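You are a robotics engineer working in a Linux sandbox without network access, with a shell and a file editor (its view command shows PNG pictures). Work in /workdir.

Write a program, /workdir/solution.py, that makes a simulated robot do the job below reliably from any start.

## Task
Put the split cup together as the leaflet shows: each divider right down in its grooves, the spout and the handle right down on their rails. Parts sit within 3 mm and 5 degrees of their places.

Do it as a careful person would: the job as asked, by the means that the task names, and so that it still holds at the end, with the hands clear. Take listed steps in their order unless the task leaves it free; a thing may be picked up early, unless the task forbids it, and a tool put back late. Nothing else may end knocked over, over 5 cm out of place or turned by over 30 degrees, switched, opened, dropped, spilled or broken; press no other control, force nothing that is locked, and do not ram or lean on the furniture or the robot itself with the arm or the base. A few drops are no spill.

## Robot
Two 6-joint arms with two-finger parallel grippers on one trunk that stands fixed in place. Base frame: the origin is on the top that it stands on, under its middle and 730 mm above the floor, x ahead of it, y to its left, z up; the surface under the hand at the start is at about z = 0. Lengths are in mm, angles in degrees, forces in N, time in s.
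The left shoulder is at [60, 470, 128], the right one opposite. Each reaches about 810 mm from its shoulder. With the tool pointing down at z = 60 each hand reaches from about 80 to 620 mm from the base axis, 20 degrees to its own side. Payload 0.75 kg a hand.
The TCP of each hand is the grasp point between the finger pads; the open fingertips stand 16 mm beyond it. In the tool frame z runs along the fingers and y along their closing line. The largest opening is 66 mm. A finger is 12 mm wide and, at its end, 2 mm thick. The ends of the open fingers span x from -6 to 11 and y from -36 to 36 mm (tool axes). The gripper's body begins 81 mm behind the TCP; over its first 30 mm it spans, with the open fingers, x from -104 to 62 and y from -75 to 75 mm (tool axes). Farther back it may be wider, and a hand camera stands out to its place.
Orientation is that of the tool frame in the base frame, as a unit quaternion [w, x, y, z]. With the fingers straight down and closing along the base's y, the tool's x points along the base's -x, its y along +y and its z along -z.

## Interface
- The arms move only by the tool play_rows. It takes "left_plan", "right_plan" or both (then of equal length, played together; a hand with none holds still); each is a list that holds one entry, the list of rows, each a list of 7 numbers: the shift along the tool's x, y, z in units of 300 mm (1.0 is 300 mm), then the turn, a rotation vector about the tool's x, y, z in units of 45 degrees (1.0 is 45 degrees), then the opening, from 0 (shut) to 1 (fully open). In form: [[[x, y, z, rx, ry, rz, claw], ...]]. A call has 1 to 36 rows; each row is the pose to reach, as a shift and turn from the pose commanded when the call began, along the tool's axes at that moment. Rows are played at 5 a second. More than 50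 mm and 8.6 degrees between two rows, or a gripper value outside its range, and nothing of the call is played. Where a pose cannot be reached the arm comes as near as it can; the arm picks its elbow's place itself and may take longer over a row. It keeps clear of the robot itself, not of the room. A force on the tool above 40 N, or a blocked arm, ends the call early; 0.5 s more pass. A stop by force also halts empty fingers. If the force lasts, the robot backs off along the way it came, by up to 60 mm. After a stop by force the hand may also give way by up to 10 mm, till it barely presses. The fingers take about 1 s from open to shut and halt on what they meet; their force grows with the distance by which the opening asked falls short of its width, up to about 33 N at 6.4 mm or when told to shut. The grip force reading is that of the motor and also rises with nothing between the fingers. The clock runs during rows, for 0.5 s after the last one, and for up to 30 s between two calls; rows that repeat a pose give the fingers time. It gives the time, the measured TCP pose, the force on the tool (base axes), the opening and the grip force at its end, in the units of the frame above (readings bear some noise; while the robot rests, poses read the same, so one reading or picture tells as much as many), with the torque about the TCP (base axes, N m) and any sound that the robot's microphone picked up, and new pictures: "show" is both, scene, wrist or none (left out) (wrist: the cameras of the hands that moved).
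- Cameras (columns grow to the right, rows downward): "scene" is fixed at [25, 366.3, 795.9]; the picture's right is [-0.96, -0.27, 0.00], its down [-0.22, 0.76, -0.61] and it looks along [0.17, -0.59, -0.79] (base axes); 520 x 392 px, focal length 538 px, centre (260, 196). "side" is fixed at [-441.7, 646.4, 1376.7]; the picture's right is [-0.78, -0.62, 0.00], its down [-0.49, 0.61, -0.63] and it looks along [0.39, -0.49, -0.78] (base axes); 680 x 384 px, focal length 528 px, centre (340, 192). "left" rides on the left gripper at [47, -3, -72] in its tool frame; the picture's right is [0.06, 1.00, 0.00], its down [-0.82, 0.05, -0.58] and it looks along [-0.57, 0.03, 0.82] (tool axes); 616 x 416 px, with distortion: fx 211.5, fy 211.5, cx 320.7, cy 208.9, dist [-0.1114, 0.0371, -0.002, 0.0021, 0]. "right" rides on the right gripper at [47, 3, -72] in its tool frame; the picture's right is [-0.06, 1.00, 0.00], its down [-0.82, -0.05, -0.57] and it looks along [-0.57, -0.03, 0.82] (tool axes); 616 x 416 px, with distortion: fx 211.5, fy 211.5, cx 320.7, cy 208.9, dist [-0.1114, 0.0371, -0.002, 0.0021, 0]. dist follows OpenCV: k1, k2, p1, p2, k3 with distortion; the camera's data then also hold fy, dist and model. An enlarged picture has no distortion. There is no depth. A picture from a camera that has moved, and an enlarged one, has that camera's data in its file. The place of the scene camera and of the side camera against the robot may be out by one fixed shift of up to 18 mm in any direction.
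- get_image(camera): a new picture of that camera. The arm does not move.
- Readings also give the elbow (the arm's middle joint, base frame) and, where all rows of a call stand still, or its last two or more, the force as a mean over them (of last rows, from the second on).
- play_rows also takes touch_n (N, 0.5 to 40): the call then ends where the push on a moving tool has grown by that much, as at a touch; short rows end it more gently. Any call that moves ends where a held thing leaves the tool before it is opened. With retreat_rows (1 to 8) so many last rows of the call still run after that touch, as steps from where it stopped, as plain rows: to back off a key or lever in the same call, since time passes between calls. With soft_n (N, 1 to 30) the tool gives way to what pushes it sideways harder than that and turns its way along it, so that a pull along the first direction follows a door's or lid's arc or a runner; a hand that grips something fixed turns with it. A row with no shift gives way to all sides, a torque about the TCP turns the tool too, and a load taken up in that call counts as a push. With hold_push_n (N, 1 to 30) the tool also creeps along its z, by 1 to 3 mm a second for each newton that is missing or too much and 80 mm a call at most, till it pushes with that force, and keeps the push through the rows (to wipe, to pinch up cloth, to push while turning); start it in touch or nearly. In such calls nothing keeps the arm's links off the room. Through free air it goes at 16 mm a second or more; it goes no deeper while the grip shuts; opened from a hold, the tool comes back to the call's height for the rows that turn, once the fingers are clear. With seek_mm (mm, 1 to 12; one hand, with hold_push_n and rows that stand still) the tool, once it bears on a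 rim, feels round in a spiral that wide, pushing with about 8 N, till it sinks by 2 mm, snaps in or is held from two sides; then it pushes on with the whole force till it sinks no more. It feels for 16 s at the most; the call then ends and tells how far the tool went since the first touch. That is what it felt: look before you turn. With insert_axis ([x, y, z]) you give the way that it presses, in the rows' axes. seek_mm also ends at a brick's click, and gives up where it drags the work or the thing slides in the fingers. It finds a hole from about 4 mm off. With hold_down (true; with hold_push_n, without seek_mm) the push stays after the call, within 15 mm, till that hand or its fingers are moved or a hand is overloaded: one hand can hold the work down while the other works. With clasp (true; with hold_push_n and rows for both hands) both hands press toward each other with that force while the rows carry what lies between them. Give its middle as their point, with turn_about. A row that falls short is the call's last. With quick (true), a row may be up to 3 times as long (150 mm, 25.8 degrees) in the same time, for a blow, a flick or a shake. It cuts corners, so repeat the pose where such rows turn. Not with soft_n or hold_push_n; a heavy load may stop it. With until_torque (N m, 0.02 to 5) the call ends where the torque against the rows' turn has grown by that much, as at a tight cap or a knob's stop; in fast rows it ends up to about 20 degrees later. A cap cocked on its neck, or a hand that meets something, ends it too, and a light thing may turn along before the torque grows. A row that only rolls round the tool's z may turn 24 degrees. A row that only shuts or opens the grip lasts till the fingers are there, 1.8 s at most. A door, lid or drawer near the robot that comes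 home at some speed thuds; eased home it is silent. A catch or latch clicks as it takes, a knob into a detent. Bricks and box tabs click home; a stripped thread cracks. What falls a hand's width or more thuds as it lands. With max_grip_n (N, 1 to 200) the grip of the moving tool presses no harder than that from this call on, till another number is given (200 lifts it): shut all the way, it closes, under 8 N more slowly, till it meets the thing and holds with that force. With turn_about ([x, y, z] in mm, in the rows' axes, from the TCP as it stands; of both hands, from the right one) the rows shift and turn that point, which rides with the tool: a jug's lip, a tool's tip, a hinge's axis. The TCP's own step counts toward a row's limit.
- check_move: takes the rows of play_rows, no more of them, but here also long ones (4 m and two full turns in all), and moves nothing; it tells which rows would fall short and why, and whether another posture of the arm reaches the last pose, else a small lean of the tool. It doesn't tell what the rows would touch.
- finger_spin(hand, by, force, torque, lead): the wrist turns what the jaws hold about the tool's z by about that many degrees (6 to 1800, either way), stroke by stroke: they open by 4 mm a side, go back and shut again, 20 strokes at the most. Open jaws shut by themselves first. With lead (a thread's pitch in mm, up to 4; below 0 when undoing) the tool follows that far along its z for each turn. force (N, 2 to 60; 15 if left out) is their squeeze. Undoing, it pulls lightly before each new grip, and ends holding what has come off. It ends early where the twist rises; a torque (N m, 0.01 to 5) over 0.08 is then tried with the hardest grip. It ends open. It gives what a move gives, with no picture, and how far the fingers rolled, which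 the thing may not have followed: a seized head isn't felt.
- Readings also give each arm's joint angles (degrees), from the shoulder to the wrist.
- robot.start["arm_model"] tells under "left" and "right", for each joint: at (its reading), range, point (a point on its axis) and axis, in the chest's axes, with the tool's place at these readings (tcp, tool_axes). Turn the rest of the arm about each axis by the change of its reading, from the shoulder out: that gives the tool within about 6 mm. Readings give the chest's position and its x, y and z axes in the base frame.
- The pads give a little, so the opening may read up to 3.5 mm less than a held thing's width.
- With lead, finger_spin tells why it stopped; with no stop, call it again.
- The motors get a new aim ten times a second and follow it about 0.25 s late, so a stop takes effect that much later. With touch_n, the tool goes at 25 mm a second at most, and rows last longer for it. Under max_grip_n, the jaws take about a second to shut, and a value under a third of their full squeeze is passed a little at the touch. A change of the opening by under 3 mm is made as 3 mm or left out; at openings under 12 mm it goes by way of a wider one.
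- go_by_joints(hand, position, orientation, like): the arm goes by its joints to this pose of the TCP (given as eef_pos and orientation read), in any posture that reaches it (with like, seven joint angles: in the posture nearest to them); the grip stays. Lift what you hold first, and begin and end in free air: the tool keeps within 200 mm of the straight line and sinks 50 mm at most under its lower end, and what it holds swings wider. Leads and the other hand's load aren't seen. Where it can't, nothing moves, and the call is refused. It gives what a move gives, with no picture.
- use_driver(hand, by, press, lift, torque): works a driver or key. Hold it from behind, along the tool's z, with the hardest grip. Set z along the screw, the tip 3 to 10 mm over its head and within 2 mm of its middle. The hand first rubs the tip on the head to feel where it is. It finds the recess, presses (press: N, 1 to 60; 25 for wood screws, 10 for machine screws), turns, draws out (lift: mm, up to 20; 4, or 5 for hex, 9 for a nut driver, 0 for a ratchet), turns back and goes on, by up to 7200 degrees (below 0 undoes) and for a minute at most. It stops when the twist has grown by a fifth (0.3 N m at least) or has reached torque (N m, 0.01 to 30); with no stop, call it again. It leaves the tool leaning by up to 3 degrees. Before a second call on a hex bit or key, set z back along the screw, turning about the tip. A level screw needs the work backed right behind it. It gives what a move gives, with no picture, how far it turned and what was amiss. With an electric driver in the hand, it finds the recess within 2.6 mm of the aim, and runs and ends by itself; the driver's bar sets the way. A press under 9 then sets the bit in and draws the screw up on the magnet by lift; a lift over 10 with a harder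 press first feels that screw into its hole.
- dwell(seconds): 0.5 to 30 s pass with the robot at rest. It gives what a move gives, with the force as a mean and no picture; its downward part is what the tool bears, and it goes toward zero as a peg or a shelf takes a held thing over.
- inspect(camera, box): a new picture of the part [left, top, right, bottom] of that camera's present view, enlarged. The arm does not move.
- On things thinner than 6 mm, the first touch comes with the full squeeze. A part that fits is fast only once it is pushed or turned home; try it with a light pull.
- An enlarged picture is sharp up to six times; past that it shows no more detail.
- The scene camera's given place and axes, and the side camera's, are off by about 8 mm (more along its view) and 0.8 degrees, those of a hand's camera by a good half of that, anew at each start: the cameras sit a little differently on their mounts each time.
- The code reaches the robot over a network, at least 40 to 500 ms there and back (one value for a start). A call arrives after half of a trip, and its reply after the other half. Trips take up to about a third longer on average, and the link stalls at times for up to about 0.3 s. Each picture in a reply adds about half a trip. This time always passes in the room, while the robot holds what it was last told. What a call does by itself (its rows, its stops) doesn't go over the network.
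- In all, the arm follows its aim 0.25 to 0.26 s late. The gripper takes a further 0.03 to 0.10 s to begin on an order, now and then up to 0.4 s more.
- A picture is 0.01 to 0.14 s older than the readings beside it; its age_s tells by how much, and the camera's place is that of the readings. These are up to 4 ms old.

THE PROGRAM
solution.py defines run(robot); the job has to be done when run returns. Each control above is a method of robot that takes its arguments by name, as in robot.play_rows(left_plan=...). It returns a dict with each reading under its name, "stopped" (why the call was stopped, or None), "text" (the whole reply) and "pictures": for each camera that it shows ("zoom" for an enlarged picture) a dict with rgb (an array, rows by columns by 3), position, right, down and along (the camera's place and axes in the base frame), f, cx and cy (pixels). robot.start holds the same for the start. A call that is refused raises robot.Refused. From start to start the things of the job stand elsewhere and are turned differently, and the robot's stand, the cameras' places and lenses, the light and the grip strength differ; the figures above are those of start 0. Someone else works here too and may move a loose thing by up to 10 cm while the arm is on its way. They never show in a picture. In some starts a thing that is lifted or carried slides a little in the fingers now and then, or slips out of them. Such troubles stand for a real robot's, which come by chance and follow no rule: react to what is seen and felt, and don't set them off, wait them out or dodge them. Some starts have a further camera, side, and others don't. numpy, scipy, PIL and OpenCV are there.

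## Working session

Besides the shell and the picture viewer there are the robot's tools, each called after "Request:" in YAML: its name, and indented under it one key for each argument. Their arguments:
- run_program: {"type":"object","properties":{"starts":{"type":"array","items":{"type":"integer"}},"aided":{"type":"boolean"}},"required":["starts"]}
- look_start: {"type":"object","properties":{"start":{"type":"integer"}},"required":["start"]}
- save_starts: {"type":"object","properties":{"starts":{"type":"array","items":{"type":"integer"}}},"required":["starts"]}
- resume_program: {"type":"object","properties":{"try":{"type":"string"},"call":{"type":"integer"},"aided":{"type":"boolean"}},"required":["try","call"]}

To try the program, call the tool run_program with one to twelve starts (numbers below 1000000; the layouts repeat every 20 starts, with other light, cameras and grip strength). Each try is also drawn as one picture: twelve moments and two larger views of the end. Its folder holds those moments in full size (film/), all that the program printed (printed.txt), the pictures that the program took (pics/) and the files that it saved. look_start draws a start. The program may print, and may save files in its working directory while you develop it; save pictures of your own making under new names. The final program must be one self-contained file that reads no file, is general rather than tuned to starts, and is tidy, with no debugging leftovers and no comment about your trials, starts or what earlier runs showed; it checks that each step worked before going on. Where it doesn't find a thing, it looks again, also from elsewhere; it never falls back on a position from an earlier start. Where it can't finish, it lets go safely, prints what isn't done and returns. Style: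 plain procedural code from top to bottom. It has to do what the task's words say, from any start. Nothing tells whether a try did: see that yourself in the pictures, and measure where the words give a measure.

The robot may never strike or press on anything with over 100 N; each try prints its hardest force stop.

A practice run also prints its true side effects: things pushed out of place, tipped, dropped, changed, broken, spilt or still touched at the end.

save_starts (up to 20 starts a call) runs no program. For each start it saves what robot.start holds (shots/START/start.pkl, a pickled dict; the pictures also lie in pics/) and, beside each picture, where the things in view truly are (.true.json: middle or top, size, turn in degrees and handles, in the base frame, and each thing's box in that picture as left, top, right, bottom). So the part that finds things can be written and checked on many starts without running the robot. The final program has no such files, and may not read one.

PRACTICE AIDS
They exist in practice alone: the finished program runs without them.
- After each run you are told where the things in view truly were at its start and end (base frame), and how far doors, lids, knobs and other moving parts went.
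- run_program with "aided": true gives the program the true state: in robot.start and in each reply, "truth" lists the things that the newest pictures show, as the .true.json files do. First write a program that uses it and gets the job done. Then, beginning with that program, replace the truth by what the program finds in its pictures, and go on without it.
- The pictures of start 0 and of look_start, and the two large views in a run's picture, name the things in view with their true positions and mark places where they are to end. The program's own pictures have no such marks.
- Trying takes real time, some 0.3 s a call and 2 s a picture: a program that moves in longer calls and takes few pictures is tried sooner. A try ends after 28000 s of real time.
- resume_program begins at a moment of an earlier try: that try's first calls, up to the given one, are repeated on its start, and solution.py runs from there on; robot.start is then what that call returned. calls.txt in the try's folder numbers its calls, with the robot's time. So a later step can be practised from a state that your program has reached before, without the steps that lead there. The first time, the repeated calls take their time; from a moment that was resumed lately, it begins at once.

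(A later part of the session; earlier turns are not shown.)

```bash
cd /workdir && cat src/70_handling.py
```

```text
# ---------------------------------------------------------------- taking a part and putting it in

def fit_near(part, pose, views, spread, doubt=(6, 6, 6, 6, 6, 6)):
    """The part's pose near an expected one, and the share of its edges found; 0 if its colour isn't there."""
    form, filled = part["form"], []
    pose, share = fit(form, scatter(pose, spread, carry(pose, form["middle"]), 1500), views, doubt, blurs=(8, 4, 2), tries=5)
    points = carry(pose, form["inside"])
    for view in views:
        spots = pixels(view, points)
        shown = within(view, spots) & ~hidden(view["screens"], view["pose"][:3, 3], points)
        filled.extend(read_map(coloured(view, part["colour"]), spots[None])[0][shown])
    log("    fit", part["name"], [v["n"] for v in views], round(share, 2), "filled", len(filled), round(np.mean(filled), 2) if len(filled) else 0)  #dbg
    FITS.append((part["name"], [v["n"] for v in views], [inv(v["pose"]) @ pose for v in views], share))  #dbg
    least = 0.6 if part["colour"] != "black" else 0.3 if share < 0.72 else 0
    return pose, share * (len(filled) > 20 and np.mean(filled) >= least)


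def cup_view(arm, part, centre, radius):
    """A picture of the part and the cup; the camera's place in it is corrected by the cup. None if that fails."""
    cup = cup_pose()
    view = snap(arm["name"], centre, radius)
    if view is None:
        return None
    others = lying_about(part)
    itself = [(part["form"], tool(holder) @ holder["grasp"]) for holder in ARMS.values() if holder["load"]] or [(part["form"], seats(part)[0])]
    view["screens"] = view["robot"] + others + itself
    guesses = scatter(cup, [1.5, 1.5, 1, 0.3, 0.3, 0.1], carry(cup, 80 * UP), 500)
    pose, share = fit_cup(view, guesses, [3, 3, 2, 0.5, 0.5, 2], (-2, -1, 0, 1, 2), blurs=(6, 3))
    log("    cup", arm["name"], view["n"], round(share, 2), offset(cup, pose, 80 * UP))  #dbg
    FITS.append(("cup", [view["n"]], [inv(view["pose"]) @ pose], share))  #dbg
    if share < 0.55 or norm(offset(cup, pose, 80 * UP)[:3]) > 8:
        return None
    view = moved(view, cup @ inv(pose))
    return dict(view, screens=view["robot"] + others + [(CUP, cup)], play=0.15)


def moved(view, motion):
    return dict(view, pose=motion @ view["pose"], **{key: [(form, motion @ pose) for form, pose in view[key]] for key in ("robot", "screens")})


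def withdraw(arm):
    """Straight back along the tool's axis, to above all things."""
    if not move(arm, backed_out(tool(arm)), pace=9):
        for _ in range(6):
            if carry(tool(arm), TIP)[2] < SAFE - 8:
                move(arm, shift(0, 0, 25) @ tool(arm), pace=9)


def let_go(arm, opening):
    set_fingers(arm, opening)
    follow(arm, [joints(arm)])
    arm["load"] = None
    withdraw(arm)


def holds(arm):
    """Whether the shut fingers still have something between them."""
    follow(arm, [joints(arm)] * 5)
    if arm["width"] < 0.8:
        log("  nothing in the fingers", arm["width"])  #dbg
        arm["load"] = None
    return arm["load"] is not None


def close_on(arm, part, pose, grasp, opening, more=()):
    """Looks again from just in front of the part and shuts the fingers on it. False if it has gone, or was missed."""
    form, hand = part["form"], pose @ grasp["hand"]
    floor, things = surroundings(part)
    if not travel(arm, reach(arm, backed_out(hand))):
        return False
    for back in (45, 60, 80, 110):
        over = hand @ shift(0, 0, -back)
        if clearance(fingers(over, 66), floor + things + list(more) + [(form, pose)]) > 8:
            move(arm, over, rest=2)
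            set_fingers(arm, 66)
            break
    view = look_at(arm["name"], part, carry(pose, form["middle"]), 10)
    spread, doubt = ([2] * 6, [4] * 6) if more else ([2.5, 2.5, 1, 1, 1, 2], [4, 4, 1, 1, 1, 3])
    seen, share = fit_near(part, pose, [view], spread, doubt) if view else (None, 0)
    if share < 0.55:
        log("  not where it was", share)  #dbg
        withdraw(arm)
        return False
    log("  before grasp", offset(pose, seen, form["middle"]))  #dbg
    hand = twist(offset(pose, seen, form["middle"]) * ([1] * 6 if more else [1, 1, 1, 0, 0, 1]), carry(pose, form["middle"])) @ hand
    going = set_fingers(arm, opening)
    for back, pace, near in ((24, 9, 1.0), (7, 5, 0.8), (0, 3, 0.7)):
        going = going and move(arm, hand @ shift(0, 0, -back), pace=pace, rest=1)
        if going:
            settle(arm, hand @ shift(0, 0, -back), TIP, near, 5)
    miss = offset(tool(arm), hand, TIP)
    if going and grasp["bite"] < 5 and not more:
        follow(arm, [angles_for(arm, shift(0, 0, -2.5) @ hand)] * 2)
    if going and norm(miss[:3]) < 5:
        set_fingers(arm, 0)
        follow(arm, [joints(arm)] * 3)
    log("  grasp miss", miss, "width", arm["width"], "of", grasp["width"], arm["force"])  #dbg
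    if not max(0.8, grasp["width"] - 7) < arm["width"] < grasp["width"] + 3:
        let_go(arm, opening)
        return False
    slip = carry(inv(tool(arm)), carry(hand, TIP)) - TIP
    arm["load"], arm["grasp"], arm["hold"] = part, shift(slip[0], 0, slip[2]) @ inv(grasp["hand"]), grasp
    return True


def take(part, plan):
    """Takes the part from where it lies and lifts it above all things."""
    arm, (first, last) = plan["arm"], plan["lift"]
    park(other_arm(arm))
    if close_on(arm, part, part["pose"], plan["grasp"], plan["opening"]):
        correction = shift(*tool(arm)[:2, 3] - (plan["pose"] @ plan["grasp"]["hand"])[:2, 3], 0)
        if not (move(arm, correction @ first, pace=5) and move(arm, last, pace=12)):
            withdraw(arm)


def held_pose(arm):
    return tool(arm) @ arm["grasp"]


def measure_in_hand(arm, part, sights, spread):
    """Updates where the part sits in the fingers. sights: pictures, each with the tool's pose at its time."""
    views = [moved(view, tool(arm) @ inv(then)) for view, then in sights if view]
    if not views:
        return False
    expected = held_pose(arm)
    pose, share = fit_near(part, expected, views, spread)
    if share < 0.6:
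        pose, share = pose_from_blobs(part, views, carry(expected, part["form"]["middle"]))
        if share < 0.66:
            return False
        pose = min((pose @ twin for twin in part["twins"]), key=lambda option: norm(offset(expected, option)[3:]))
    log("  in hand", round(share, 2), offset(expected, pose))  #dbg
    arm["grasp"] = inv(tool(arm)) @ pose
    arm["hold"] = dict(arm["hold"], hand=inv(arm["grasp"]))
    return True


def hand_over(giver, part, way):
    """The other hand looks at the part, takes it in the air, and the first lets go. True if that was done."""
    taker = other_arm(giver)
    set_fingers(taker, 66)
    park(taker)
    if not travel(giver, reach(giver, way["meeting"] @ giver["hold"]["hand"])):
        return False
    points, sights = carry(held_pose(giver), part["form"]["cloud"][::20]), []
    for turn_by in (-35, 35):
        wish = turn("z", turn_by + CHANCE.uniform(-10, 10))[:3, :3] @ -(way["meeting"] @ way["grasp"]["hand"])[:3, 2]
        if vantage(taker, points, unit(wish * [1, 1, 0.3]), 200):
            sights.append((look_at(taker["name"], part, points.mean(0)), tool(giver)))
    if not measure_in_hand(giver, part, sights, [3, 3, 3, 4, 4, 4]):
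        return False
    holder = body(dict(giver, load=None), joints(giver))
    comes = way_in(taker, part, held_pose(giver) @ way["grasp"]["hand"], way["grasp"], holder)
    log("  hand over", comes, way["grasp"]["width"], way["letting go"])  #dbg
    if not comes or not close_on(taker, part, held_pose(giver), way["grasp"], comes[1], holder):
        return False
    let_go(giver, way["letting go"])
    park(giver)
    return True


def set_down(arm, part):
    """Sets the held part on an open place of the board, if it can be as it was taken, and lets go."""
    park(other_arm(arm))
    for attitude in [part["taken as"]] + resting_poses(part["form"]) + [held_pose(arm)]:
        way = setting_down(arm, part, arm["hold"], attitude)
        if way and travel(arm, reach(arm, way["lift"][1])):
            hand = way["pose"] @ arm["hold"]["hand"]
            move(arm, way["lift"][0], pace=12)
            move(arm, shift(0, 0, 4) @ hand, pace=5)
            settle(arm, shift(0, 0, 4) @ hand, TIP, 1.5, 4)
            move(arm, shift(0, 0, -1) @ hand, pace=2, rest=1)
            let_go(arm, way["opening"])
            return True
    return False


def watch_points(part, pose):
    return np.r_[carry(pose, part["form"]["cloud"][::len(part["form"]["cloud"]) // 30]), carry(cup_pose(), RIM[::24, 0] + UP)]


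def look_at_cup(arm, part, pose):
    points = watch_points(part, pose)
    centre = (points.min(0) + points.max(0)) / 2
    return cup_view(arm, part, centre, norm(points - centre, axis=1).max() + 6)


def watch(arm, part, pose, turn_by, avoid=()):
    """A picture of the part at this pose, with the cup's rim, by this arm from a side of its choice."""
    azimuth = np.sign(arm["shoulder"][1]) * (90 + turn_by)
    if vantage(arm, watch_points(part, pose), direction(azimuth, 38), 205, but=part, avoid=avoid):
        return look_at_cup(arm, part, pose)
    return None


def foot(part, seat):
    """The point of the part that goes in first."""
    return carry(inv(seat), seats(part)[0][:3, 3])


def lower(arm, part, seat, short):
    """Leads the part into its groove or onto its rail, and down. Gives how far above its seat it stays."""
    lead = carry(arm["grasp"], foot(part, seat))

    def height():
        return (carry(tool(arm), lead) - carry(seat, foot(part, seat)))[2]

    frames = chain(arm, joints(arm))
    drop = jacobian(frames, carry(frames[6], lead))[2, 1]
    follow(arm, [joints(arm) + np.eye(6)[1] * (part["entry"] - 8 - height()) / drop * share for share in (0.25, 0.5, 0.75, 1, 1)])
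    log("    entered", round(height(), 1), offset(held_pose(arm), seat, foot(part, seat)), arm["force"])  #dbg
    stalls = 0
    while height() > short + 1.5 and stalls < 2 and not arm["stopped"]:
        before = height()
        step = min(6 if before > part["entry"] - 12 else 12, before - short)
        move(arm, shift(0, 0, before - step - 3 * stalls) @ seat @ inv(arm["grasp"]), pace=4, rest=1)
        stalls = stalls + 1 if before - height() < 0.3 * step else 0
        log("    down", round(height(), 1), offset(held_pose(arm), seat, foot(part, seat)), arm["force"], arm["width"])  #dbg
    return height()


def line_up(arm, part, seat):
    """Brings the held part to just over its groove or rail; one for a rail passes the rim a little outside."""
    lead, hand = carry(arm["grasp"], foot(part, seat)), seat @ inv(arm["grasp"])
    outward = unit(part["seat"][:3, 3] * [0, 1, 0]) @ cup_pose()[:3, :3].T
    over_rim = max(part["entry"] + 7, 89 - part["seat"][2, 3])
    going = move(arm, shift(*2.5 * outward) @ hovering(part, seat) @ inv(arm["grasp"]))
    for height in sorted({over_rim, part["entry"] + 7}, reverse=True):
        goal = shift(*height * UP + 2.5 * outward) @ hand
        going = going and move(arm, goal, pace=7, rest=1)
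        if going:
            settle(arm, goal, lead, 1.0, 4)
    goal = shift(*(part["entry"] + 4) * UP + 0.4 * outward) @ hand
    if going:
        settle(arm, goal, lead, 0.8, 5)
    return going, 0.4 * outward


def still_held_so(arm, part, seat):
    """A last look just over the seat, which sharpens the part's place in the fingers. False if it has slid there."""
    before, lead = arm["grasp"], foot(part, seat)
    view = look_at_cup(other_arm(arm), part, held_pose(arm))
    if view and measure_in_hand(arm, part, [(view, tool(arm))], [1, 1, 1, 1, 1, 1]):
        slid = offset(tool(arm) @ before, held_pose(arm), lead)
        ray = unit(carry(held_pose(arm), lead) - view["pose"][:3, 3])
        slid[:3] -= 0.5 * ray * (ray @ slid[:3])
        if norm(slid[:3]) > 2.5 or norm(slid[3:]) > 2:
            return False
        arm["grasp"] = inv(tool(arm)) @ twist(0.7 * slid, carry(tool(arm) @ before, lead)) @ tool(arm) @ before
    return True


def put_in(arm, part, way, variety):
    """Takes the held part over its seat, measures it in the fingers and lowers it. True once it is let go there."""
    eye, seat = other_arm(arm), way["seat"]
    over = hovering(part, seat) @ arm["hold"]["hand"]
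    if route(arm, reach(arm, over)) is None:
        park(eye)
    if not travel(arm, reach(arm, over)):
        return False
    postures = [angles_for(arm, shift(0, 0, height) @ over) for height in np.linspace(0, seat[2, 3] - hovering(part, seat)[2, 3], 3)]
    reserved = [piece for angles in postures for piece in body(arm, angles, 50)]
    sights = [(watch(eye, part, held_pose(arm), turn_by + variety, reserved), tool(arm)) for turn_by in (60, 0)]
    way = measure_in_hand(arm, part, sights, [2, 2, 2, 3, 3, 3]) and seating(arm, part, arm["hold"], seat)
    if not way:
        log("  not measured, or can't seat", way is None)  #dbg
        return False
    going, aside = line_up(arm, part, seat)
    if going and still_held_so(arm, part, seat):
        settle(arm, shift(*(part["entry"] + 3.5) * UP + aside) @ seat @ inv(arm["grasp"]), carry(arm["grasp"], foot(part, seat)))
        if lower(arm, part, seat, way["short"]) < max(way["short"] + 6, part["entry"] - 20):
            let_go(arm, way["opening"])
            return True
    move(arm, shift(0, 0, SAFE - carry(held_pose(arm), foot(part, seat))[2]) @ tool(arm), pace=7, rest=2)
    return False


def how_it_sits(part, eye):
    """The part's pose at or over its seat, or upright elsewhere in the cup; None if it isn't there."""
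    seat = seats(part)[0]
    park(other_arm(eye))
    for turns in ((0, 60), (-30, 30)):
        views = list(filter(None, (watch(eye, part, shift(0, 0, 12) @ seat, turn_by) for turn_by in turns)))
        for asides in ([0], np.arange(-30, 31, 6.5) - part["seat"][0, 3]) if views else ():
            guesses = [shift(*aside * cup_pose()[:3, 0] + height * UP) @ seat for aside in asides for height in (0, 10, 22)
                       if aside == 0 or "divider" in part["name"] and height < 22]
            fits = [fit_near(part, guess, views, [0.5, 0.5, 4, 0.5, 0.5, 0.5]) for guess in guesses]
            pose, share = max((result for result in fits if not occupied(part, result[0])), key=lambda result: result[1], default=(seat, 0))
            log("  sits", part["name"], round(share, 2), offset(seat, pose, part["form"]["middle"]))  #dbg
            if share > (0.6 if len(asides) == 1 else 0.7):
                return pose
    return None


def at_seat(part, pose, higher=0):
    """Whether the part is on its seat, or in line with it and at most so much higher."""
    error = min((offset(seat, pose, part["form"]["middle"]) for seat in seats(part)), key=lambda error: norm(error[3:]))
    return norm(error[:2]) < 2.2 and -2.2 < error[2] < 2.2 + higher and norm(error[3:]) < 4


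def press(arm, hand, high, firmly, motion=(0, 0, 0)):
    """Feels down with the shut fingertips, from so far above this pose, till the arm gives by firmly mm; then pulls sideways."""
    park(other_arm(arm))
    set_fingers(arm, 0)
    pressed = shift(0, 0, high + 5) @ hand
    if travel(arm, reach(arm, backed_out(pressed))) and move(arm, pressed, pace=7):
        settle(arm, pressed, TIP, 1, 5)
        while offset(pressed, tool(arm), TIP)[2] < firmly and offset(pressed, hand, TIP)[2] < firmly + 8 and not arm["stopped"]:
            pressed = shift(0, 0, -2.5) @ pressed
            move(arm, pressed, pace=4, rest=1)
        log("  pressed", offset(tool(arm), hand, TIP), offset(pressed, tool(arm), TIP)[2], arm["force"])  #dbg
        if norm(motion) and not arm["stopped"]:
            follow(arm, line(arm, pressed, shift(*motion) @ pressed, 4) or [joints(arm)], rest=2)
            log("  pulled", offset(tool(arm), shift(*motion) @ hand, TIP), arm["force"])  #dbg
        move(arm, shift(0, 0, 8) @ tool(arm), pace=4)
    withdraw(arm)


def press_down(part, pose):
    """Pushes a part that stands too high down to its seat."""
    top = carry(seats(part)[0], {"spout": (0, 0, 30), "handle": (4, 0, 52)}.get(part["name"], (0, 0, 93)))
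    for arm, hand in itertools.islice(touches(part, top, (0, 10, 20)), 1):
        press(arm, hand, offset(seats(part)[0], pose, part["form"]["middle"])[2], 8)


def check_seat(part, eye):
    """Looks whether the part sits right down, presses it down if it doesn't, and notes where it is."""
    pose = how_it_sits(part, eye)
    if pose is not None and not at_seat(part, pose) and at_seat(part, pose, part["entry"] - 8):
        press_down(part, pose)
        pose = how_it_sits(part, eye)
    part["seated"] = pose is not None and at_seat(part, pose)
    part["pose"] = seats(part)[0] if part["seated"] else pose


def go_on_with(arm, part, failures):
    """The next thing to do with a held part: to put it in, to pass it to the other hand, or to set it down."""
    way = seating(arm, part, arm["hold"]) if failures < 4 else None
    if way is None or way["cost"] + arm["hold"]["cost"] > 140:
        other = handing_on(arm, part, arm["hold"], {name: best_seatings(one, part) for name, one in ARMS.items()})
        way = cheapest([other, way and dict(way, cost=way["cost"] + arm["hold"]["cost"])])
    log("NEXT", arm["name"], way and {k: round(v) for k, v in way.items() if k in ("cost", "short", "opening", "letting go")}, "t", MOVES[-1][1])  #dbg
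    if way is None or failures > 6:
        return set_down(arm, part)
    if "meeting" in way:
        return hand_over(arm, part, way)
    if INJECT and not part.get("dropped"): return inject(arm, part, way)  #dbg
    if not put_in(arm, part, way, (0, 20, -20, 10)[failures]):
        return False
    check_seat(part, other_arm(arm))
    return True


INJECT = 1  #dbg
def inject(arm, part, way):  #dbg
    part["dropped"] = True; rng = np.random.default_rng(int(MOVES[-1][1] * 10))  #dbg
    stops = route(arm, reach(arm, hovering(part, way["seat"]) @ arm["hold"]["hand"]))  #dbg
    if stops is None: return False  #dbg
    path = [angles for a, b in zip(stops, stops[1:]) for angles in swing(arm, a, b)]; k = min(len(path), 1 + int(rng.uniform(0, 1.1) * len(path)))  #dbg
    follow(arm, path[:k], rest=2); log("INJECT", k, len(path), carry(held_pose(arm), part["form"]["middle"]) - cup_pose()[:3, 3])  #dbg
    set_fingers(arm, arm["width"] + 14); follow(arm, [joints(arm)] * 3); set_fingers(arm, 0); follow(arm, [joints(arm)] * 3)  #dbg
    return False  #dbg


def holder():
    return next((arm for arm in ARMS.values() if arm["load"]), None)


def pick_up(part):
    """Takes the part, or pulls it to where it can be taken; its place is unknown after either."""
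    plan = plan_for(part)
    log("PLAN", part["name"], plan and (plan["arm"]["name"], round(plan["cost"]), "w", plan["grasp"]["width"], "bite", round(plan["grasp"]["bite"]), "slant", round(slant(part["pose"] @ plan["grasp"]["hand"])), "open", plan["opening"], plan["then"] and list(plan["then"])[1]), "t", MOVES[-1][1], "cpu", round(time.process_time()))  #dbg
    part["taken as"] = part["pose"]
    if plan:
        take(part, plan)
    else:
        plan = plan_drag(part)
        log("DRAG", plan and (plan[0]["name"], round(slant(plan[1])), carry(plan[1], TIP), plan[2]))  #dbg
        if plan:
            press(*plan[:2], 2, 4, plan[2])
    part["pose"] = None


def fit_part(part):
    """One step of the leaflet, tried till it holds. True if the part sits in its place."""
    failures = 0
    for _ in range(30):
        arm = holder()
        if part["seated"]:
            break
        if arm and holds(arm):
            failures = 0 if go_on_with(arm, part, failures) else failures + 1
        elif arm:
            over_cup = norm((held_pose(arm) - cup_pose())[:2, 3]) < 75
            withdraw(arm)
            if over_cup:
                check_seat(part, other_arm(arm))
            find_parts([other for other in PARTS if not other["seated"] and (other is not part or part["pose"] is None)])
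        elif part["pose"] is None and not find_parts([part]):
            check_seat(part, nearer_arm(cup_pose()[:3, 3]))
            if part["pose"] is None:
                break
        elif at_seat(part, part["pose"], part["entry"] - 8) and failures < 2:
            check_seat(part, nearer_arm(cup_pose()[:3, 3]))
            failures += 1
        else:
            pick_up(part)
            failures = 0
    return part["seated"]
```

```bash
cd /workdir && cat src/00_head.py src/15_kit.py src/20_vision.py src/30_arm.py src/90_run.py
```

```text
"""Puts the split cup together in the leaflet's order: wide, medium and narrow dividers, spout, handle.

The shapes of the parts are fitted to the edges in enlarged pictures. The cup serves to calibrate both
arms. Each part is measured in the fingers, steered in, let go, pressed down if need be, and checked.
Lengths are in mm and angles in degrees; a pose is a 4 x 4 matrix in the base frame.
"""
import itertools
import pickle, time, traceback  #dbg

import cv2
import numpy as np
from numpy.linalg import inv, norm
from scipy.optimize import least_squares
from scipy.spatial import ConvexHull
from scipy.spatial.transform import Rotation

UP = np.array([0.0, 0.0, 1.0])
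CHANCE = np.random.default_rng(0)




# ---------------------------------------------------------------- the parts, in the leaflet's order

def grip(axis, x0, x1, y0, y1, z0, z1, cost=0):
    """A block of a part that the fingers can close on, along this axis of the part."""
    axes = np.roll(np.eye(3), 1 - "xyz".index(axis), axis=1)
    size = np.array([x1 - x0, y1 - y0, z1 - z0]) @ axes
    return {"frame": frame(((x0 + x1) / 2, (y0 + y1) / 2, (z0 + z1) / 2), axes), "size": size, "cost": cost}


def new_part(name, form, colour, seat, entry, twins, grips):
    """seat: its place on the cup. entry: how far above that it meets its groove or rail. twins: its symmetries."""
    return {"name": name, "form": form, "colour": colour, "seat": seat, "entry": entry, "twins": [np.eye(4)] + twins,
            "grips": grips, "pose": None, "seated": False}


def new_divider(size, colour, width, groove):
    half = width / 2
    grips = [grip("y", -9, 9, -1.5, 1.5, 81, 93), grip("x", -13, 13, -1.5, 1.5, 80, 90, 30), grip("y", -6, 6, -1.5, 1.5, 0, 12, 30)]
    for x in (6 - half, half - 6):
        grips += [grip("y", x - 6, x + 6, -1.5, 1.5, z, z + 12, 25) for z in (2, 32, 63)]
    return new_part(size + " divider", divider_shape(width), colour, shift(groove, 0, 4) @ turn("z", 90), 76, [turn("z", 180)], grips)


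SPOUT_GRIPS = [grip("y", -5.5, -1.5, -18.6, 18.6, 28, 40), grip("y", -5.5, 5.5, -8.9, 8.9, 0, 16, 5),
               grip("x", -5.5, 5.5, -8.9, 8.9, 0, 16, 8), grip("x", -5.5, 19.5, -8.6, 8.6, 27, 33, 15),
               grip("z", -5.5, 5.5, -8.9, 8.9, 0, 30, 15),
               grip("z", -5.5, 3, 12.5, 18.6, 27, 40, 20), grip("z", -5.5, 3, -18.6, -12.5, 27, 40, 20),
               grip("z", 11, 19.5, 6, 11, 27, 37, 20), grip("z", 11, 19.5, -11, -6, 27, 37, 20)]
HANDLE_GRIPS = [grip("y", -5.5, 5.5, -11.5, 11.5, 36, 52), grip("y", 10, 32, -7.9, 7.9, 44.3, 52, 4),
                grip("y", 30, 39.9, -7.9, 7.9, 18, 34, 8), grip("x", -5.5, 39.9, -7.9, 7.9, 38, 52, 12),
                grip("x", 30, 39.9, -7.9, 7.9, 18, 34, 12), grip("z", 12, 24, -7.9, 7.9, 44.3, 52, 10),
                grip("z", 12, 28, -7.9, 7.9, 0, 52, 12)]
PARTS = [new_divider("wide", "teal", 81, 0),
         new_divider("medium", "yellow", 75.7, 13), new_divider("medium", "yellow", 75.7, -13),
         new_divider("narrow", "red", 59.8, 26), new_divider("narrow", "red", 59.8, -26),
         new_part("spout", spout_shape(), "blue", shift(0, 50.5, 50) @ turn("z", 90), 24, [], SPOUT_GRIPS),
         new_part("handle", handle_shape(), "black", shift(0, -50.5, 18) @ turn("z", -90), 48,
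                  [shift(0, 0, 52) @ turn("x", 180)], HANDLE_GRIPS)]
# ---------------------------------------------------------------- fitting shapes to pictures

def view_of(picture, pose):
    """A picture without distortion, taken from this pose."""
    tone = cv2.GaussianBlur(np.log(picture["rgb"].astype(np.float32) + 20), (0, 0), 0.8)
    return {"rgb": picture["rgb"], "tone": tone, "f": picture["f"], "pose": pose, "play": 0.5, "maps": {}, "screens": [],
            "centre": np.array([picture["cx"], picture["cy"]]) - 0.5}


def pixels(view, points):
    local = (points - view["pose"][:3, 3]) @ view["pose"][:3, :3]
    return local[..., :2] / np.maximum(local[..., 2:], 1) * view["f"] + view["centre"]


def within(view, spots):
    return ((spots > 3) & (spots < np.array(view["rgb"].shape[1::-1]) - 4)).all(-1)


def read_map(picture, spots):
    spots = np.clip(spots, -9, 9999).astype(np.float32)
    return cv2.remap(picture, spots[..., 0], spots[..., 1], cv2.INTER_LINEAR)


def hidden(screens, eye, points):
    """Which points lie behind any of the screens, a list of (shape, pose)."""
    covered = np.zeros(len(points), bool)
    for form, pose in screens:
        back = inv(pose)
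        start, planes = carry(back, eye), form["planes"]
        rays = carry(back, points) - start
        slopes = (rays @ planes[..., :3].reshape(-1, 3).T).reshape(len(rays), *planes.shape[:2]) + 1e-9
        cuts = -(planes[..., :3] @ start + planes[..., 3] + 0.02) / slopes
        enter, leave = np.where(slopes < 0, cuts, 0).max(2), np.where(slopes > 0, cuts, 1).min(2)
        covered |= ((enter < leave) & (enter < 1 - 0.5 / norm(rays, axis=1, keepdims=True))).any(1)
    return covered


def edges_in_view(form, pose, view):
    edges = form["edges"]
    eye = view["pose"][:3, 3]
    towards = unit(carry(inv(pose), eye) - edges[:, 0])
    edges = edges[((towards[:, None] * edges[:, 2:4]).sum(2).max(1) > 0.02) & (abs((towards * edges[:, 1]).sum(1)) < 0.97)]
    return edges[~hidden([(form, pose)] + view["screens"], eye, carry(pose, edges[:, 0]))]


def edge_map(view, blur):
    """The picture's edges as a blurred field of doubled directions."""
    if blur not in view["maps"]:
        dx, dy = (cv2.Sobel(view["tone"], -1, *order) / 8 for order in ((1, 0), (0, 1)))
        xx, yy, xy = (dx * dx).mean(2), (dy * dy).mean(2), (dx * dy).mean(2)
        field = np.dstack([yy - xx, -2 * xy]) / (xx + yy + 0.03 ** 2)[..., None]
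        view["maps"][blur] = cv2.GaussianBlur(field, (0, 0), blur)
    return view["maps"][blur]


def edge_scores(edges, poses, view, blur):
    """For many poses at once: how well these edges lie on edges of the picture."""
    edges = edges[::len(edges) // 150 + 1]
    axes = poses[:, :3, :3].transpose(0, 2, 1)
    points = edges[:, 0] @ axes + poses[:, None, :3, 3]
    spots = pixels(view, points)
    run = unit(pixels(view, points + edges[:, 1] @ axes) - spots)
    field = read_map(edge_map(view, blur), spots)
    return (field[..., 0] * (run[..., 0] ** 2 - run[..., 1] ** 2) + 2 * field[..., 1] * run[..., 0] * run[..., 1]).mean(1)


def find_edges(view, spots, across, bright, reach):
    """Looks across each expected edge; gives the distance to the likeliest real edge and its weight."""
    steps = np.arange(-reach - 2, reach + 3)
    line = spots[:, None] + steps[:, None] * across[:, None]
    profile = sum(read_map(view["tone"], line + k * across[:, None, ::-1] * [1, -1]) for k in (-2, 0, 2)) / 3
    slope = (profile[:, 2:] - profile[:, :-2]) / 2
    size = np.sqrt((slope ** 2).mean(2))
    before, here, after = size[:, :-2], size[:, 1:-1], size[:, 2:]
    peak = (here >= before) & (here > after) & (here > 0.012) & (slope[:, 1:-1].sum(2) * bright[:, None] >= 0)
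    distance = steps[2:-2] + peak * 0.5 * (before - after) / np.minimum(before - 2 * here + after, -1e-9)
    best = np.arange(len(spots)), (peak * np.minimum(here, 0.1) ** 0.7 * np.exp(-1.4 * (distance / reach) ** 2)).argmax(1)
    return distance[best], np.minimum(here[best] / 0.05, 1) * peak[best]


def refine(form, pose, views, doubt, reaches, shown=None):
    """Moves the pose till the shape's edges lie on the pictures' edges. doubt: mm and degrees on each world axis.

    Where there are several pictures, each camera's aim may be out by its play, in degrees.
    Gives the pose and the share of the expected edge points that were found.
    """
    shown = shown or [edges_in_view(form, pose, view) for view in views]
    plays = [np.radians(view["play"] if len(views) > 1 else 1e-3) * view["f"] for view in views]
    start, aims, found, expected = pose, np.zeros(2 * len(views)), 0, 0
    for reach in reaches:
        centre = carry(pose, form["middle"])
        stiffness = np.diag(1 / np.square(np.r_[doubt, np.repeat(plays, 2) / 3]))
        pull = stiffness @ np.r_[offset(pose, start, form["middle"]), -aims]
        found = expected = 0
        for view, edges, own in zip(views, shown, np.eye(len(aims)).reshape(len(views), 2, -1)):
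            edges = edges[within(view, pixels(view, carry(pose, edges[:, 0])))]
            if len(edges) == 0:
                continue
            points = carry(pose, edges[:, 0])
            spots = pixels(view, points)
            across = unit(pixels(view, points + 0.1 * edges[:, 1] @ pose[:3, :3].T) - spots)[:, ::-1] * [-1, 1]
            slope = np.stack([((pixels(view, points + 0.01 * axis) - spots) * across).sum(1) * 100 for axis in np.eye(3)], 1)
            bright = (slope * (edges[:, 4] @ pose[:3, :3].T)).sum(1)
            distance, weight = find_edges(view, spots + own @ aims, across, bright, reach)
            found, expected = found + ((abs(distance) < 1.2) & (weight > 0)).sum(), expected + len(edges)
            rows = np.c_[slope, np.radians(np.cross(points - centre, slope)), across @ own]
            weighted = rows.T * weight / (1 + (4 * distance / reach) ** 2)
            stiffness, pull = stiffness + weighted @ rows, pull + weighted @ distance
        step = np.linalg.solve(stiffness, pull)
        pose, aims = twist(step[:6], centre) @ pose, aims + step[6:]
    return pose, found / max(expected, 40)


def scatter(pose, doubt, centre, count):
    steps = CHANCE.normal(size=(count, 6)) * doubt
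    steps[0] = 0
    return twist(steps, centre) @ pose


def fit(form, guesses, views, doubt, blurs=(4, 2), tries=8, lead=None):
    """The best pose near some guesses of like turn: they are sifted, bred and refined. lead: the edges to sift by."""
    shown = [edges_in_view(form, guesses[0], view) for view in views]
    sift = [(edges if lead is None else lead, view) for edges, view in zip(shown, views) if len(edges)]
    if not sift:
        return guesses[0], 0
    middle = sift[0][0][:, 0].mean(0)
    size = norm(sift[0][0][:, 0] - middle, axis=1).mean()
    per_pixel = min(norm(view["pose"][:3, 3] - carry(guesses[0], middle)) / view["f"] for view in views)
    poses = guesses
    for blur in np.repeat(blurs, 2):
        scores = sum(edge_scores(edges, poses, view, blur) for edges, view in sift)
        step = np.minimum(doubt, 0.6 * blur * per_pixel * np.repeat([1, np.degrees(1 / size)], 3))
        best = poses[np.argsort(-scores)[:40]]
        poses = np.concatenate([scatter(pose, step, carry(pose, middle), 20) for pose in best])
    starts = [guesses[0]] + list(best[::len(best) // tries + 1])
    pose = max((refine(form, pose, views, doubt, (8, 6, 5, 4, 3), shown) for pose in starts), key=lambda result: result[1])[0]
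    return refine(form, pose, views, doubt, (8, 6, 5, 4, 3, 3, 3))


# ---------------------------------------------------------------- the arms

LOW = np.array([-125, -32, 14, -110, 16, -168])
HIGH = np.array([125, 76, 135, 110, 120, 168])
SAG = np.array([0, 0.16, 0.15, 0.9, 0.5, 0])                 # degrees a joint gives for each N m
STICK = np.array([0.23, 0.55, 0.35, 0.12, 0.1, 0.2])         # degrees a joint trails its order


def chain(arm, angles, true=True):
    """The frames of the six joints and of the tool."""
    pose, frames = frame(arm["shoulder"] + true * arm["errors"][6:9]), []
    for axis, angle, length in zip("zyyzyz", angles, arm["links"]):
        frames.append(pose @ turn(axis, angle))
        pose = frames[-1] @ shift(0, 0, length)
    return frames + [pose]


def angles_for(arm, pose, true=True):
    """The joint angles that give this tool pose, or None where the arm is too short."""
    upper, fore, hand = arm["links"][[1, 2, 5]]
    wrist = carry(pose, (0, 0, -hand)) - arm["shoulder"] - true * arm["errors"][6:9]
    cosine = (wrist @ wrist - upper ** 2 - fore ** 2) / (2 * upper * fore)
    if abs(cosine) >= 1:
        return None
    bend = np.arccos(cosine)
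    lean = np.arctan2(norm(wrist[:2]), wrist[2]) - np.arctan2(fore * np.sin(bend), upper + fore * cosine)
    waist, lean, bend = np.degrees([np.arctan2(wrist[1], wrist[0]), lean, bend])
    rest = (turn("z", waist) @ turn("y", lean + bend))[:3, :3].T @ pose[:3, :3]
    roll, pitch, spin = np.arctan2(rest[1, 2], rest[0, 2]), np.arccos(min(rest[2, 2], 1)), np.arctan2(rest[2, 1], -rest[2, 0])
    return np.r_[waist, lean, bend, np.degrees([roll, pitch, spin])]


def leeway(arm, angles):
    """How many degrees the joints are from the ends of their ranges."""
    return min((angles - arm["errors"][:6] - LOW).min(), (HIGH - angles + arm["errors"][:6]).min())


def reach(arm, pose):
    """The true joint angles for a pose that lies within the joints' ranges, else None."""
    angles = angles_for(arm, pose)
    return angles if angles is not None and leeway(arm, angles) > 0 else None


def jacobian(frames, point):
    """How a point and the tool move for one degree of each joint."""
    axes = np.array([pose[:3, "xyz".index(axis)] for pose, axis in zip(frames, "zyyzyz")])
    levers = point - np.array([pose[:3, 3] for pose in frames[:6]])
    return np.c_[np.radians(np.cross(axes, levers)), axes].T


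def sag(arm, angles):
    """How far the joints sink under the arm's weight."""
    frames = chain(arm, angles, False)
    masses = ((1, 0.8, carry(frames[1], (0, 0, 150))), (2, 0.8, carry(frames[2], (0, 0, 150))),
              (5, 0.85, carry(frames[6], (-15, 0, -115))))
    return SAG * sum(np.degrees(jacobian(frames, place)[2]) * -9.81e-3 * mass * (np.arange(6) <= joint)
                     for joint, mass, place in masses)


def read_pose(reply, name):
    return frame(reply[name + "_eef_pos"], Rotation.from_quat(np.roll(reply[name + "_orientation"], -1)).as_matrix())


def take_readings(reply):
    """Joint angles of both arms, sharpened by the finer reading of the tool's place."""
    for arm in ARMS.values():
        name = arm["name"]
        side = -1 if name == "left" else 1
        angles = np.array(reply[name + "_joint angles"])[[0, 1, 3, 4, 5, 6]] * [side, 1, 1, side, 1, side] + [0, 11.3, -11.3, 0, 0, 0]
        frames = chain(arm, angles, False)
        rows = jacobian(frames, frames[6][:3, 3])[:3]
        arm["read"] = angles + rows.T @ np.linalg.solve(rows @ rows.T + 4 * np.eye(3), reply[name + "_eef_pos"] - frames[6][:3, 3])
        arm["width"] = reply[name + "_gripper_width"]
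        arm["force"] = np.array(reply[name + "_contact_force"])


def new_arm(start, name):
    points = np.array(start["arm_model"][name]["point"] + [start["arm_model"][name]["tcp"]])
    links = np.array([0, norm(points[3] - points[1]), norm(points[5] - points[3]), 0, 0, norm(points[7] - points[5])])
    return {"name": name, "shoulder": points[1] + start["chest position"], "links": links, "errors": np.zeros(15),
            "mount": inv(read_pose(start, name)) @ camera_pose(start["pictures"][name]), "sightings": [],
            "bias": np.zeros(6), "stick": STICK.copy(), "opening": 66.0, "load": None, "stopped": None}


def joints(arm):
    return arm["read"] + arm["errors"][:6]


def tool(arm):
    return chain(arm, joints(arm))[6]


def eye_in_tool(arm):
    return arm["mount"] @ twist(arm["errors"][9:], (0, 0, 0))


def follow(arm, path, opening=None, rest=0):
    """Plays a path of true joint angles, ordering ahead by the joints' sag and friction. False if it was stopped."""
    arm["opening"] = arm["opening"] if opening is None else float(np.clip(opening, 0, 66))
    before = last = arm["read"]
    slack = arm["order"] - before + sag(arm, before)
    way, orders = np.zeros(6), []
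    for angles in np.array(path) - arm["errors"][:6]:
        moving = abs(angles - last) > 0.02
        way = np.where(moving, np.sign(angles - last), way)
        slack = np.where(moving, arm["bias"] + way * arm["stick"], slack)
        last = np.where(moving, angles, last)
        order, earlier = last - sag(arm, last) + slack, orders[-1] if orders else arm["order"]
        step = offset(chain(arm, earlier, False)[6], chain(arm, order, False)[6])
        orders.extend(np.linspace(earlier, order, 2 + int(max(norm(step[:3]) / 45, norm(step[3:]) / 8)))[1:])
    orders += orders[-1:] * rest
    for first in range(0, len(orders), 36):
        back = inv(chain(arm, arm["order"], False)[6])
        rows = [[*(offset(np.eye(4), back @ chain(arm, order, False)[6]) / [300, 300, 300, 45, 45, 45]).tolist(),
                 arm["opening"] / 66] for order in orders[first:first + 36]]
        try:
            reply = ROBOT["is"].play_rows(**{arm["name"] + "_plan": [rows]})
        except ROBOT["is"].Refused as refusal:
            log("REFUSED", refusal)  #dbg
            arm["stopped"] = str(refusal)
            return False
        take_readings(reply)
        arm["order"] = orders[first:first + 36][-1]
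        MOVES.append((arm["name"], reply["t"], arm["order"], arm["read"], way, sag(arm, arm["read"]), arm["force"], arm["width"], last))  #dbg
        arm["stopped"] = reply["stopped"]
        if reply["stopped"] or "out of reach" in reply["text"]:
            log("STOPPED", reply["stopped"], [l for l in reply["text"].split("\n") if len(l) > 70])  #dbg
            arm["order"] = arm["read"] - sag(arm, arm["read"]) + arm["bias"]
            return False
    way = way * ((arm["read"] - before) * way > 0.08)
    surprise = np.clip((last - arm["read"]) * abs(way), -0.4, 0.4)
    arm["bias"] = np.clip(arm["bias"] + 0.2 * surprise, -STICK, STICK)
    arm["stick"] = np.clip(arm["stick"] + 0.1 * way * surprise, 0.5 * STICK, 1.5 * STICK)
    return True


def eased(start, end, count):
    return [start + (end - start) * (1 - np.cos(np.pi * k / count)) / 2 for k in range(1, count + 1)]


def swing(arm, start, end):
    """A path that is straight in the joints."""
    length = norm(chain(arm, end)[6][:3, 3] - chain(arm, start)[6][:3, 3])
    return eased(start, end, 2 + int(max(length / 25, abs(end - start).max() / 5)))


def line(arm, start, end, pace=15):
    """A path that is straight for the tool, or None where some of it is out of reach."""
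    step = offset(start, end)
    count = 1 + int(max(norm(step[:3]) / pace, norm(step[3:]) / 4) * np.pi / 2)
    path = [angles_for(arm, twist(part, start[:3, 3]) @ start) for part in eased(0 * step, step, count)]
    if any(angles is None for angles in path) or abs(np.diff(path, axis=0)).max(initial=0) > 40:
        return None
    return path


def move(arm, goal, opening=None, pace=15, rest=0):
    path = line(arm, tool(arm), goal, pace)
    return path is not None and follow(arm, path, opening, rest)


def set_fingers(arm, opening):
    rows = 2 + int(abs(opening - arm["width"]) / 13)
    return follow(arm, [joints(arm)] * rows, opening)


def settle(arm, goal, point=(0, 0, 0), near=0.5, tries=14):
    """Small steps till a point of the tool is over its goal. The joints stick and jump, so it may take several."""
    weights = np.array([1, 1, 0.4, 1.5, 1.5, 1.0])
    for count in range(tries):
        frames, allowed = chain(arm, joints(arm)), near * (1 + count / 10)
        error = offset(frames[6], goal, point)
        if norm(error[:2]) < allowed and abs(error[2]) < 0.9 + allowed and norm(error[3:]) < 0.4 + 0.6 * allowed:
            log("    settled", count, error)  #dbg
            return True
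        rows, step = jacobian(frames, carry(frames[6], point)) * weights[:, None], np.ones(6)
        for least in (0, np.array([0.08, 0.12, 0.15, 0.04, 0.04, 0.15])):
            free = rows * (abs(step) > least)
            step = np.linalg.solve(free.T @ free + 0.05 * np.eye(6), free.T @ (error * weights))
        if not follow(arm, [joints(arm) + step * (1 if abs(step).max() > 0.6 else 0.75)] * 2):
            break
    log("    not settled", error)  #dbg
    return False


def calibrate(arm):
    """Joint offsets, the base's shift and the camera's mount, from the places where the camera was found to be."""
    def misfit(errors):
        trial = dict(arm, errors=errors)
        gaps = [offset(chain(trial, read + errors[:6])[6] @ eye_in_tool(trial), seen) for read, seen in arm["sightings"]]
        gaps = np.array(gaps) / [0.5, 0.5, 0.5, 0.15, 0.15, 0.15]
        return np.r_[np.ravel(gaps / (1 + (gaps ** 2).sum(1, keepdims=True) / 40) ** 0.25), errors / ERROR_SIZES]

    arm["errors"] = least_squares(misfit, arm["errors"], max_nfev=12).x


ERROR_SIZES = np.array([1.2, 1.2, 1.5, 2.5, 3, 3, 25, 25, 8, 3, 3, 5, 0.5, 0.5, 0.5])
ARMS, ROBOT = {}, {}


def camera_pose(picture):
    return frame(picture["position"], Rotation.from_matrix(np.c_[picture["right"], picture["down"], picture["along"]]).as_matrix())


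MOVES, PICS, FITS = [], [], []  #dbg
def log(*a):  #dbg
    np.set_printoptions(precision=2, suppress=True, linewidth=200)  #dbg
    with open("log.txt", "a") as f: print(" ".join(" ".join(map(str, a)).replace("np.float64", "").split())[:260] if "Traceback" not in str(a[0]) else a[0], file=f)  #dbg


# ---------------------------------------------------------------- the job

def get_bearings():
    """Finds the cup, calibrates the arms, and finds the leaflet and the parts. Gives what went wrong, or None."""
    for arm in ARMS.values():
        park(arm)
    cup, views = find_cup(), []
    if cup is None:
        return "the cup wasn't found"
    place_cup(cup)
    for arm in ARMS.values():
        views += calibrate_on_cup(arm)
        if len(arm["sightings"]) < 4:
            return "the %s arm couldn't be calibrated" % arm["name"]
        move_cup(shift(*-np.mean([one["errors"][6:8] for one in ARMS.values() if one["sightings"]], axis=0), 0), views)
        park(arm)
    place_cup(max((cup_pose() @ turn("z", angle) for angle in (0, 180)),
                  key=lambda pose: sum(refine(CUP, pose, [view], [1, 1, 1, 0.3, 0.3, 0.3], (3, 3))[1] for view in views)))
    log("cup at", cup_pose()[:3, 3], heading(cup_pose()))  #dbg
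    wide = look_over_all()
    leaflet = find_leaflet(wide)
    if leaflet is None:
        wide = wide + look_over_all(35)
        leaflet = find_leaflet(wide)
    if leaflet is not None:
        ROOM["leaflet"] = LEAFLET, leaflet
    find_parts(PARTS, wide)
    return None


def run(robot):
    try:  #dbg
        run_job(robot)  #dbg
    except Exception:  #dbg
        log(traceback.format_exc())  #dbg
    for part in PARTS: part.pop("grasps", None)  #dbg
    pickle.dump((MOVES, PICS, ARMS, ROOM, PARTS, FITS, WHITE), open("log.pkl", "wb"))  #dbg
def run_job(robot):  #dbg
    ROBOT["is"] = robot
    for name in ("left", "right"):
        ARMS[name] = new_arm(robot.start, name)
    take_readings(robot.start)
    for arm in ARMS.values():
        arm["order"] = arm["read"] - sag(arm, arm["read"])
    trouble = get_bearings()
    for part in PARTS if trouble is None else ():
        if not fit_part(part):
            trouble = "the %s couldn't be fitted" % part["name"]
            break
    for arm in ARMS.values():
        if arm["load"]:
            set_down(arm, arm["load"])
        park(arm)
    missing = [part["name"] for part in PARTS if not part["seated"]]
    print("Not done, as %s. Still out: %s." % (trouble, ", ".join(missing)) if missing else "The cup is put together.")
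    log("END", trouble, missing)  #dbg
```

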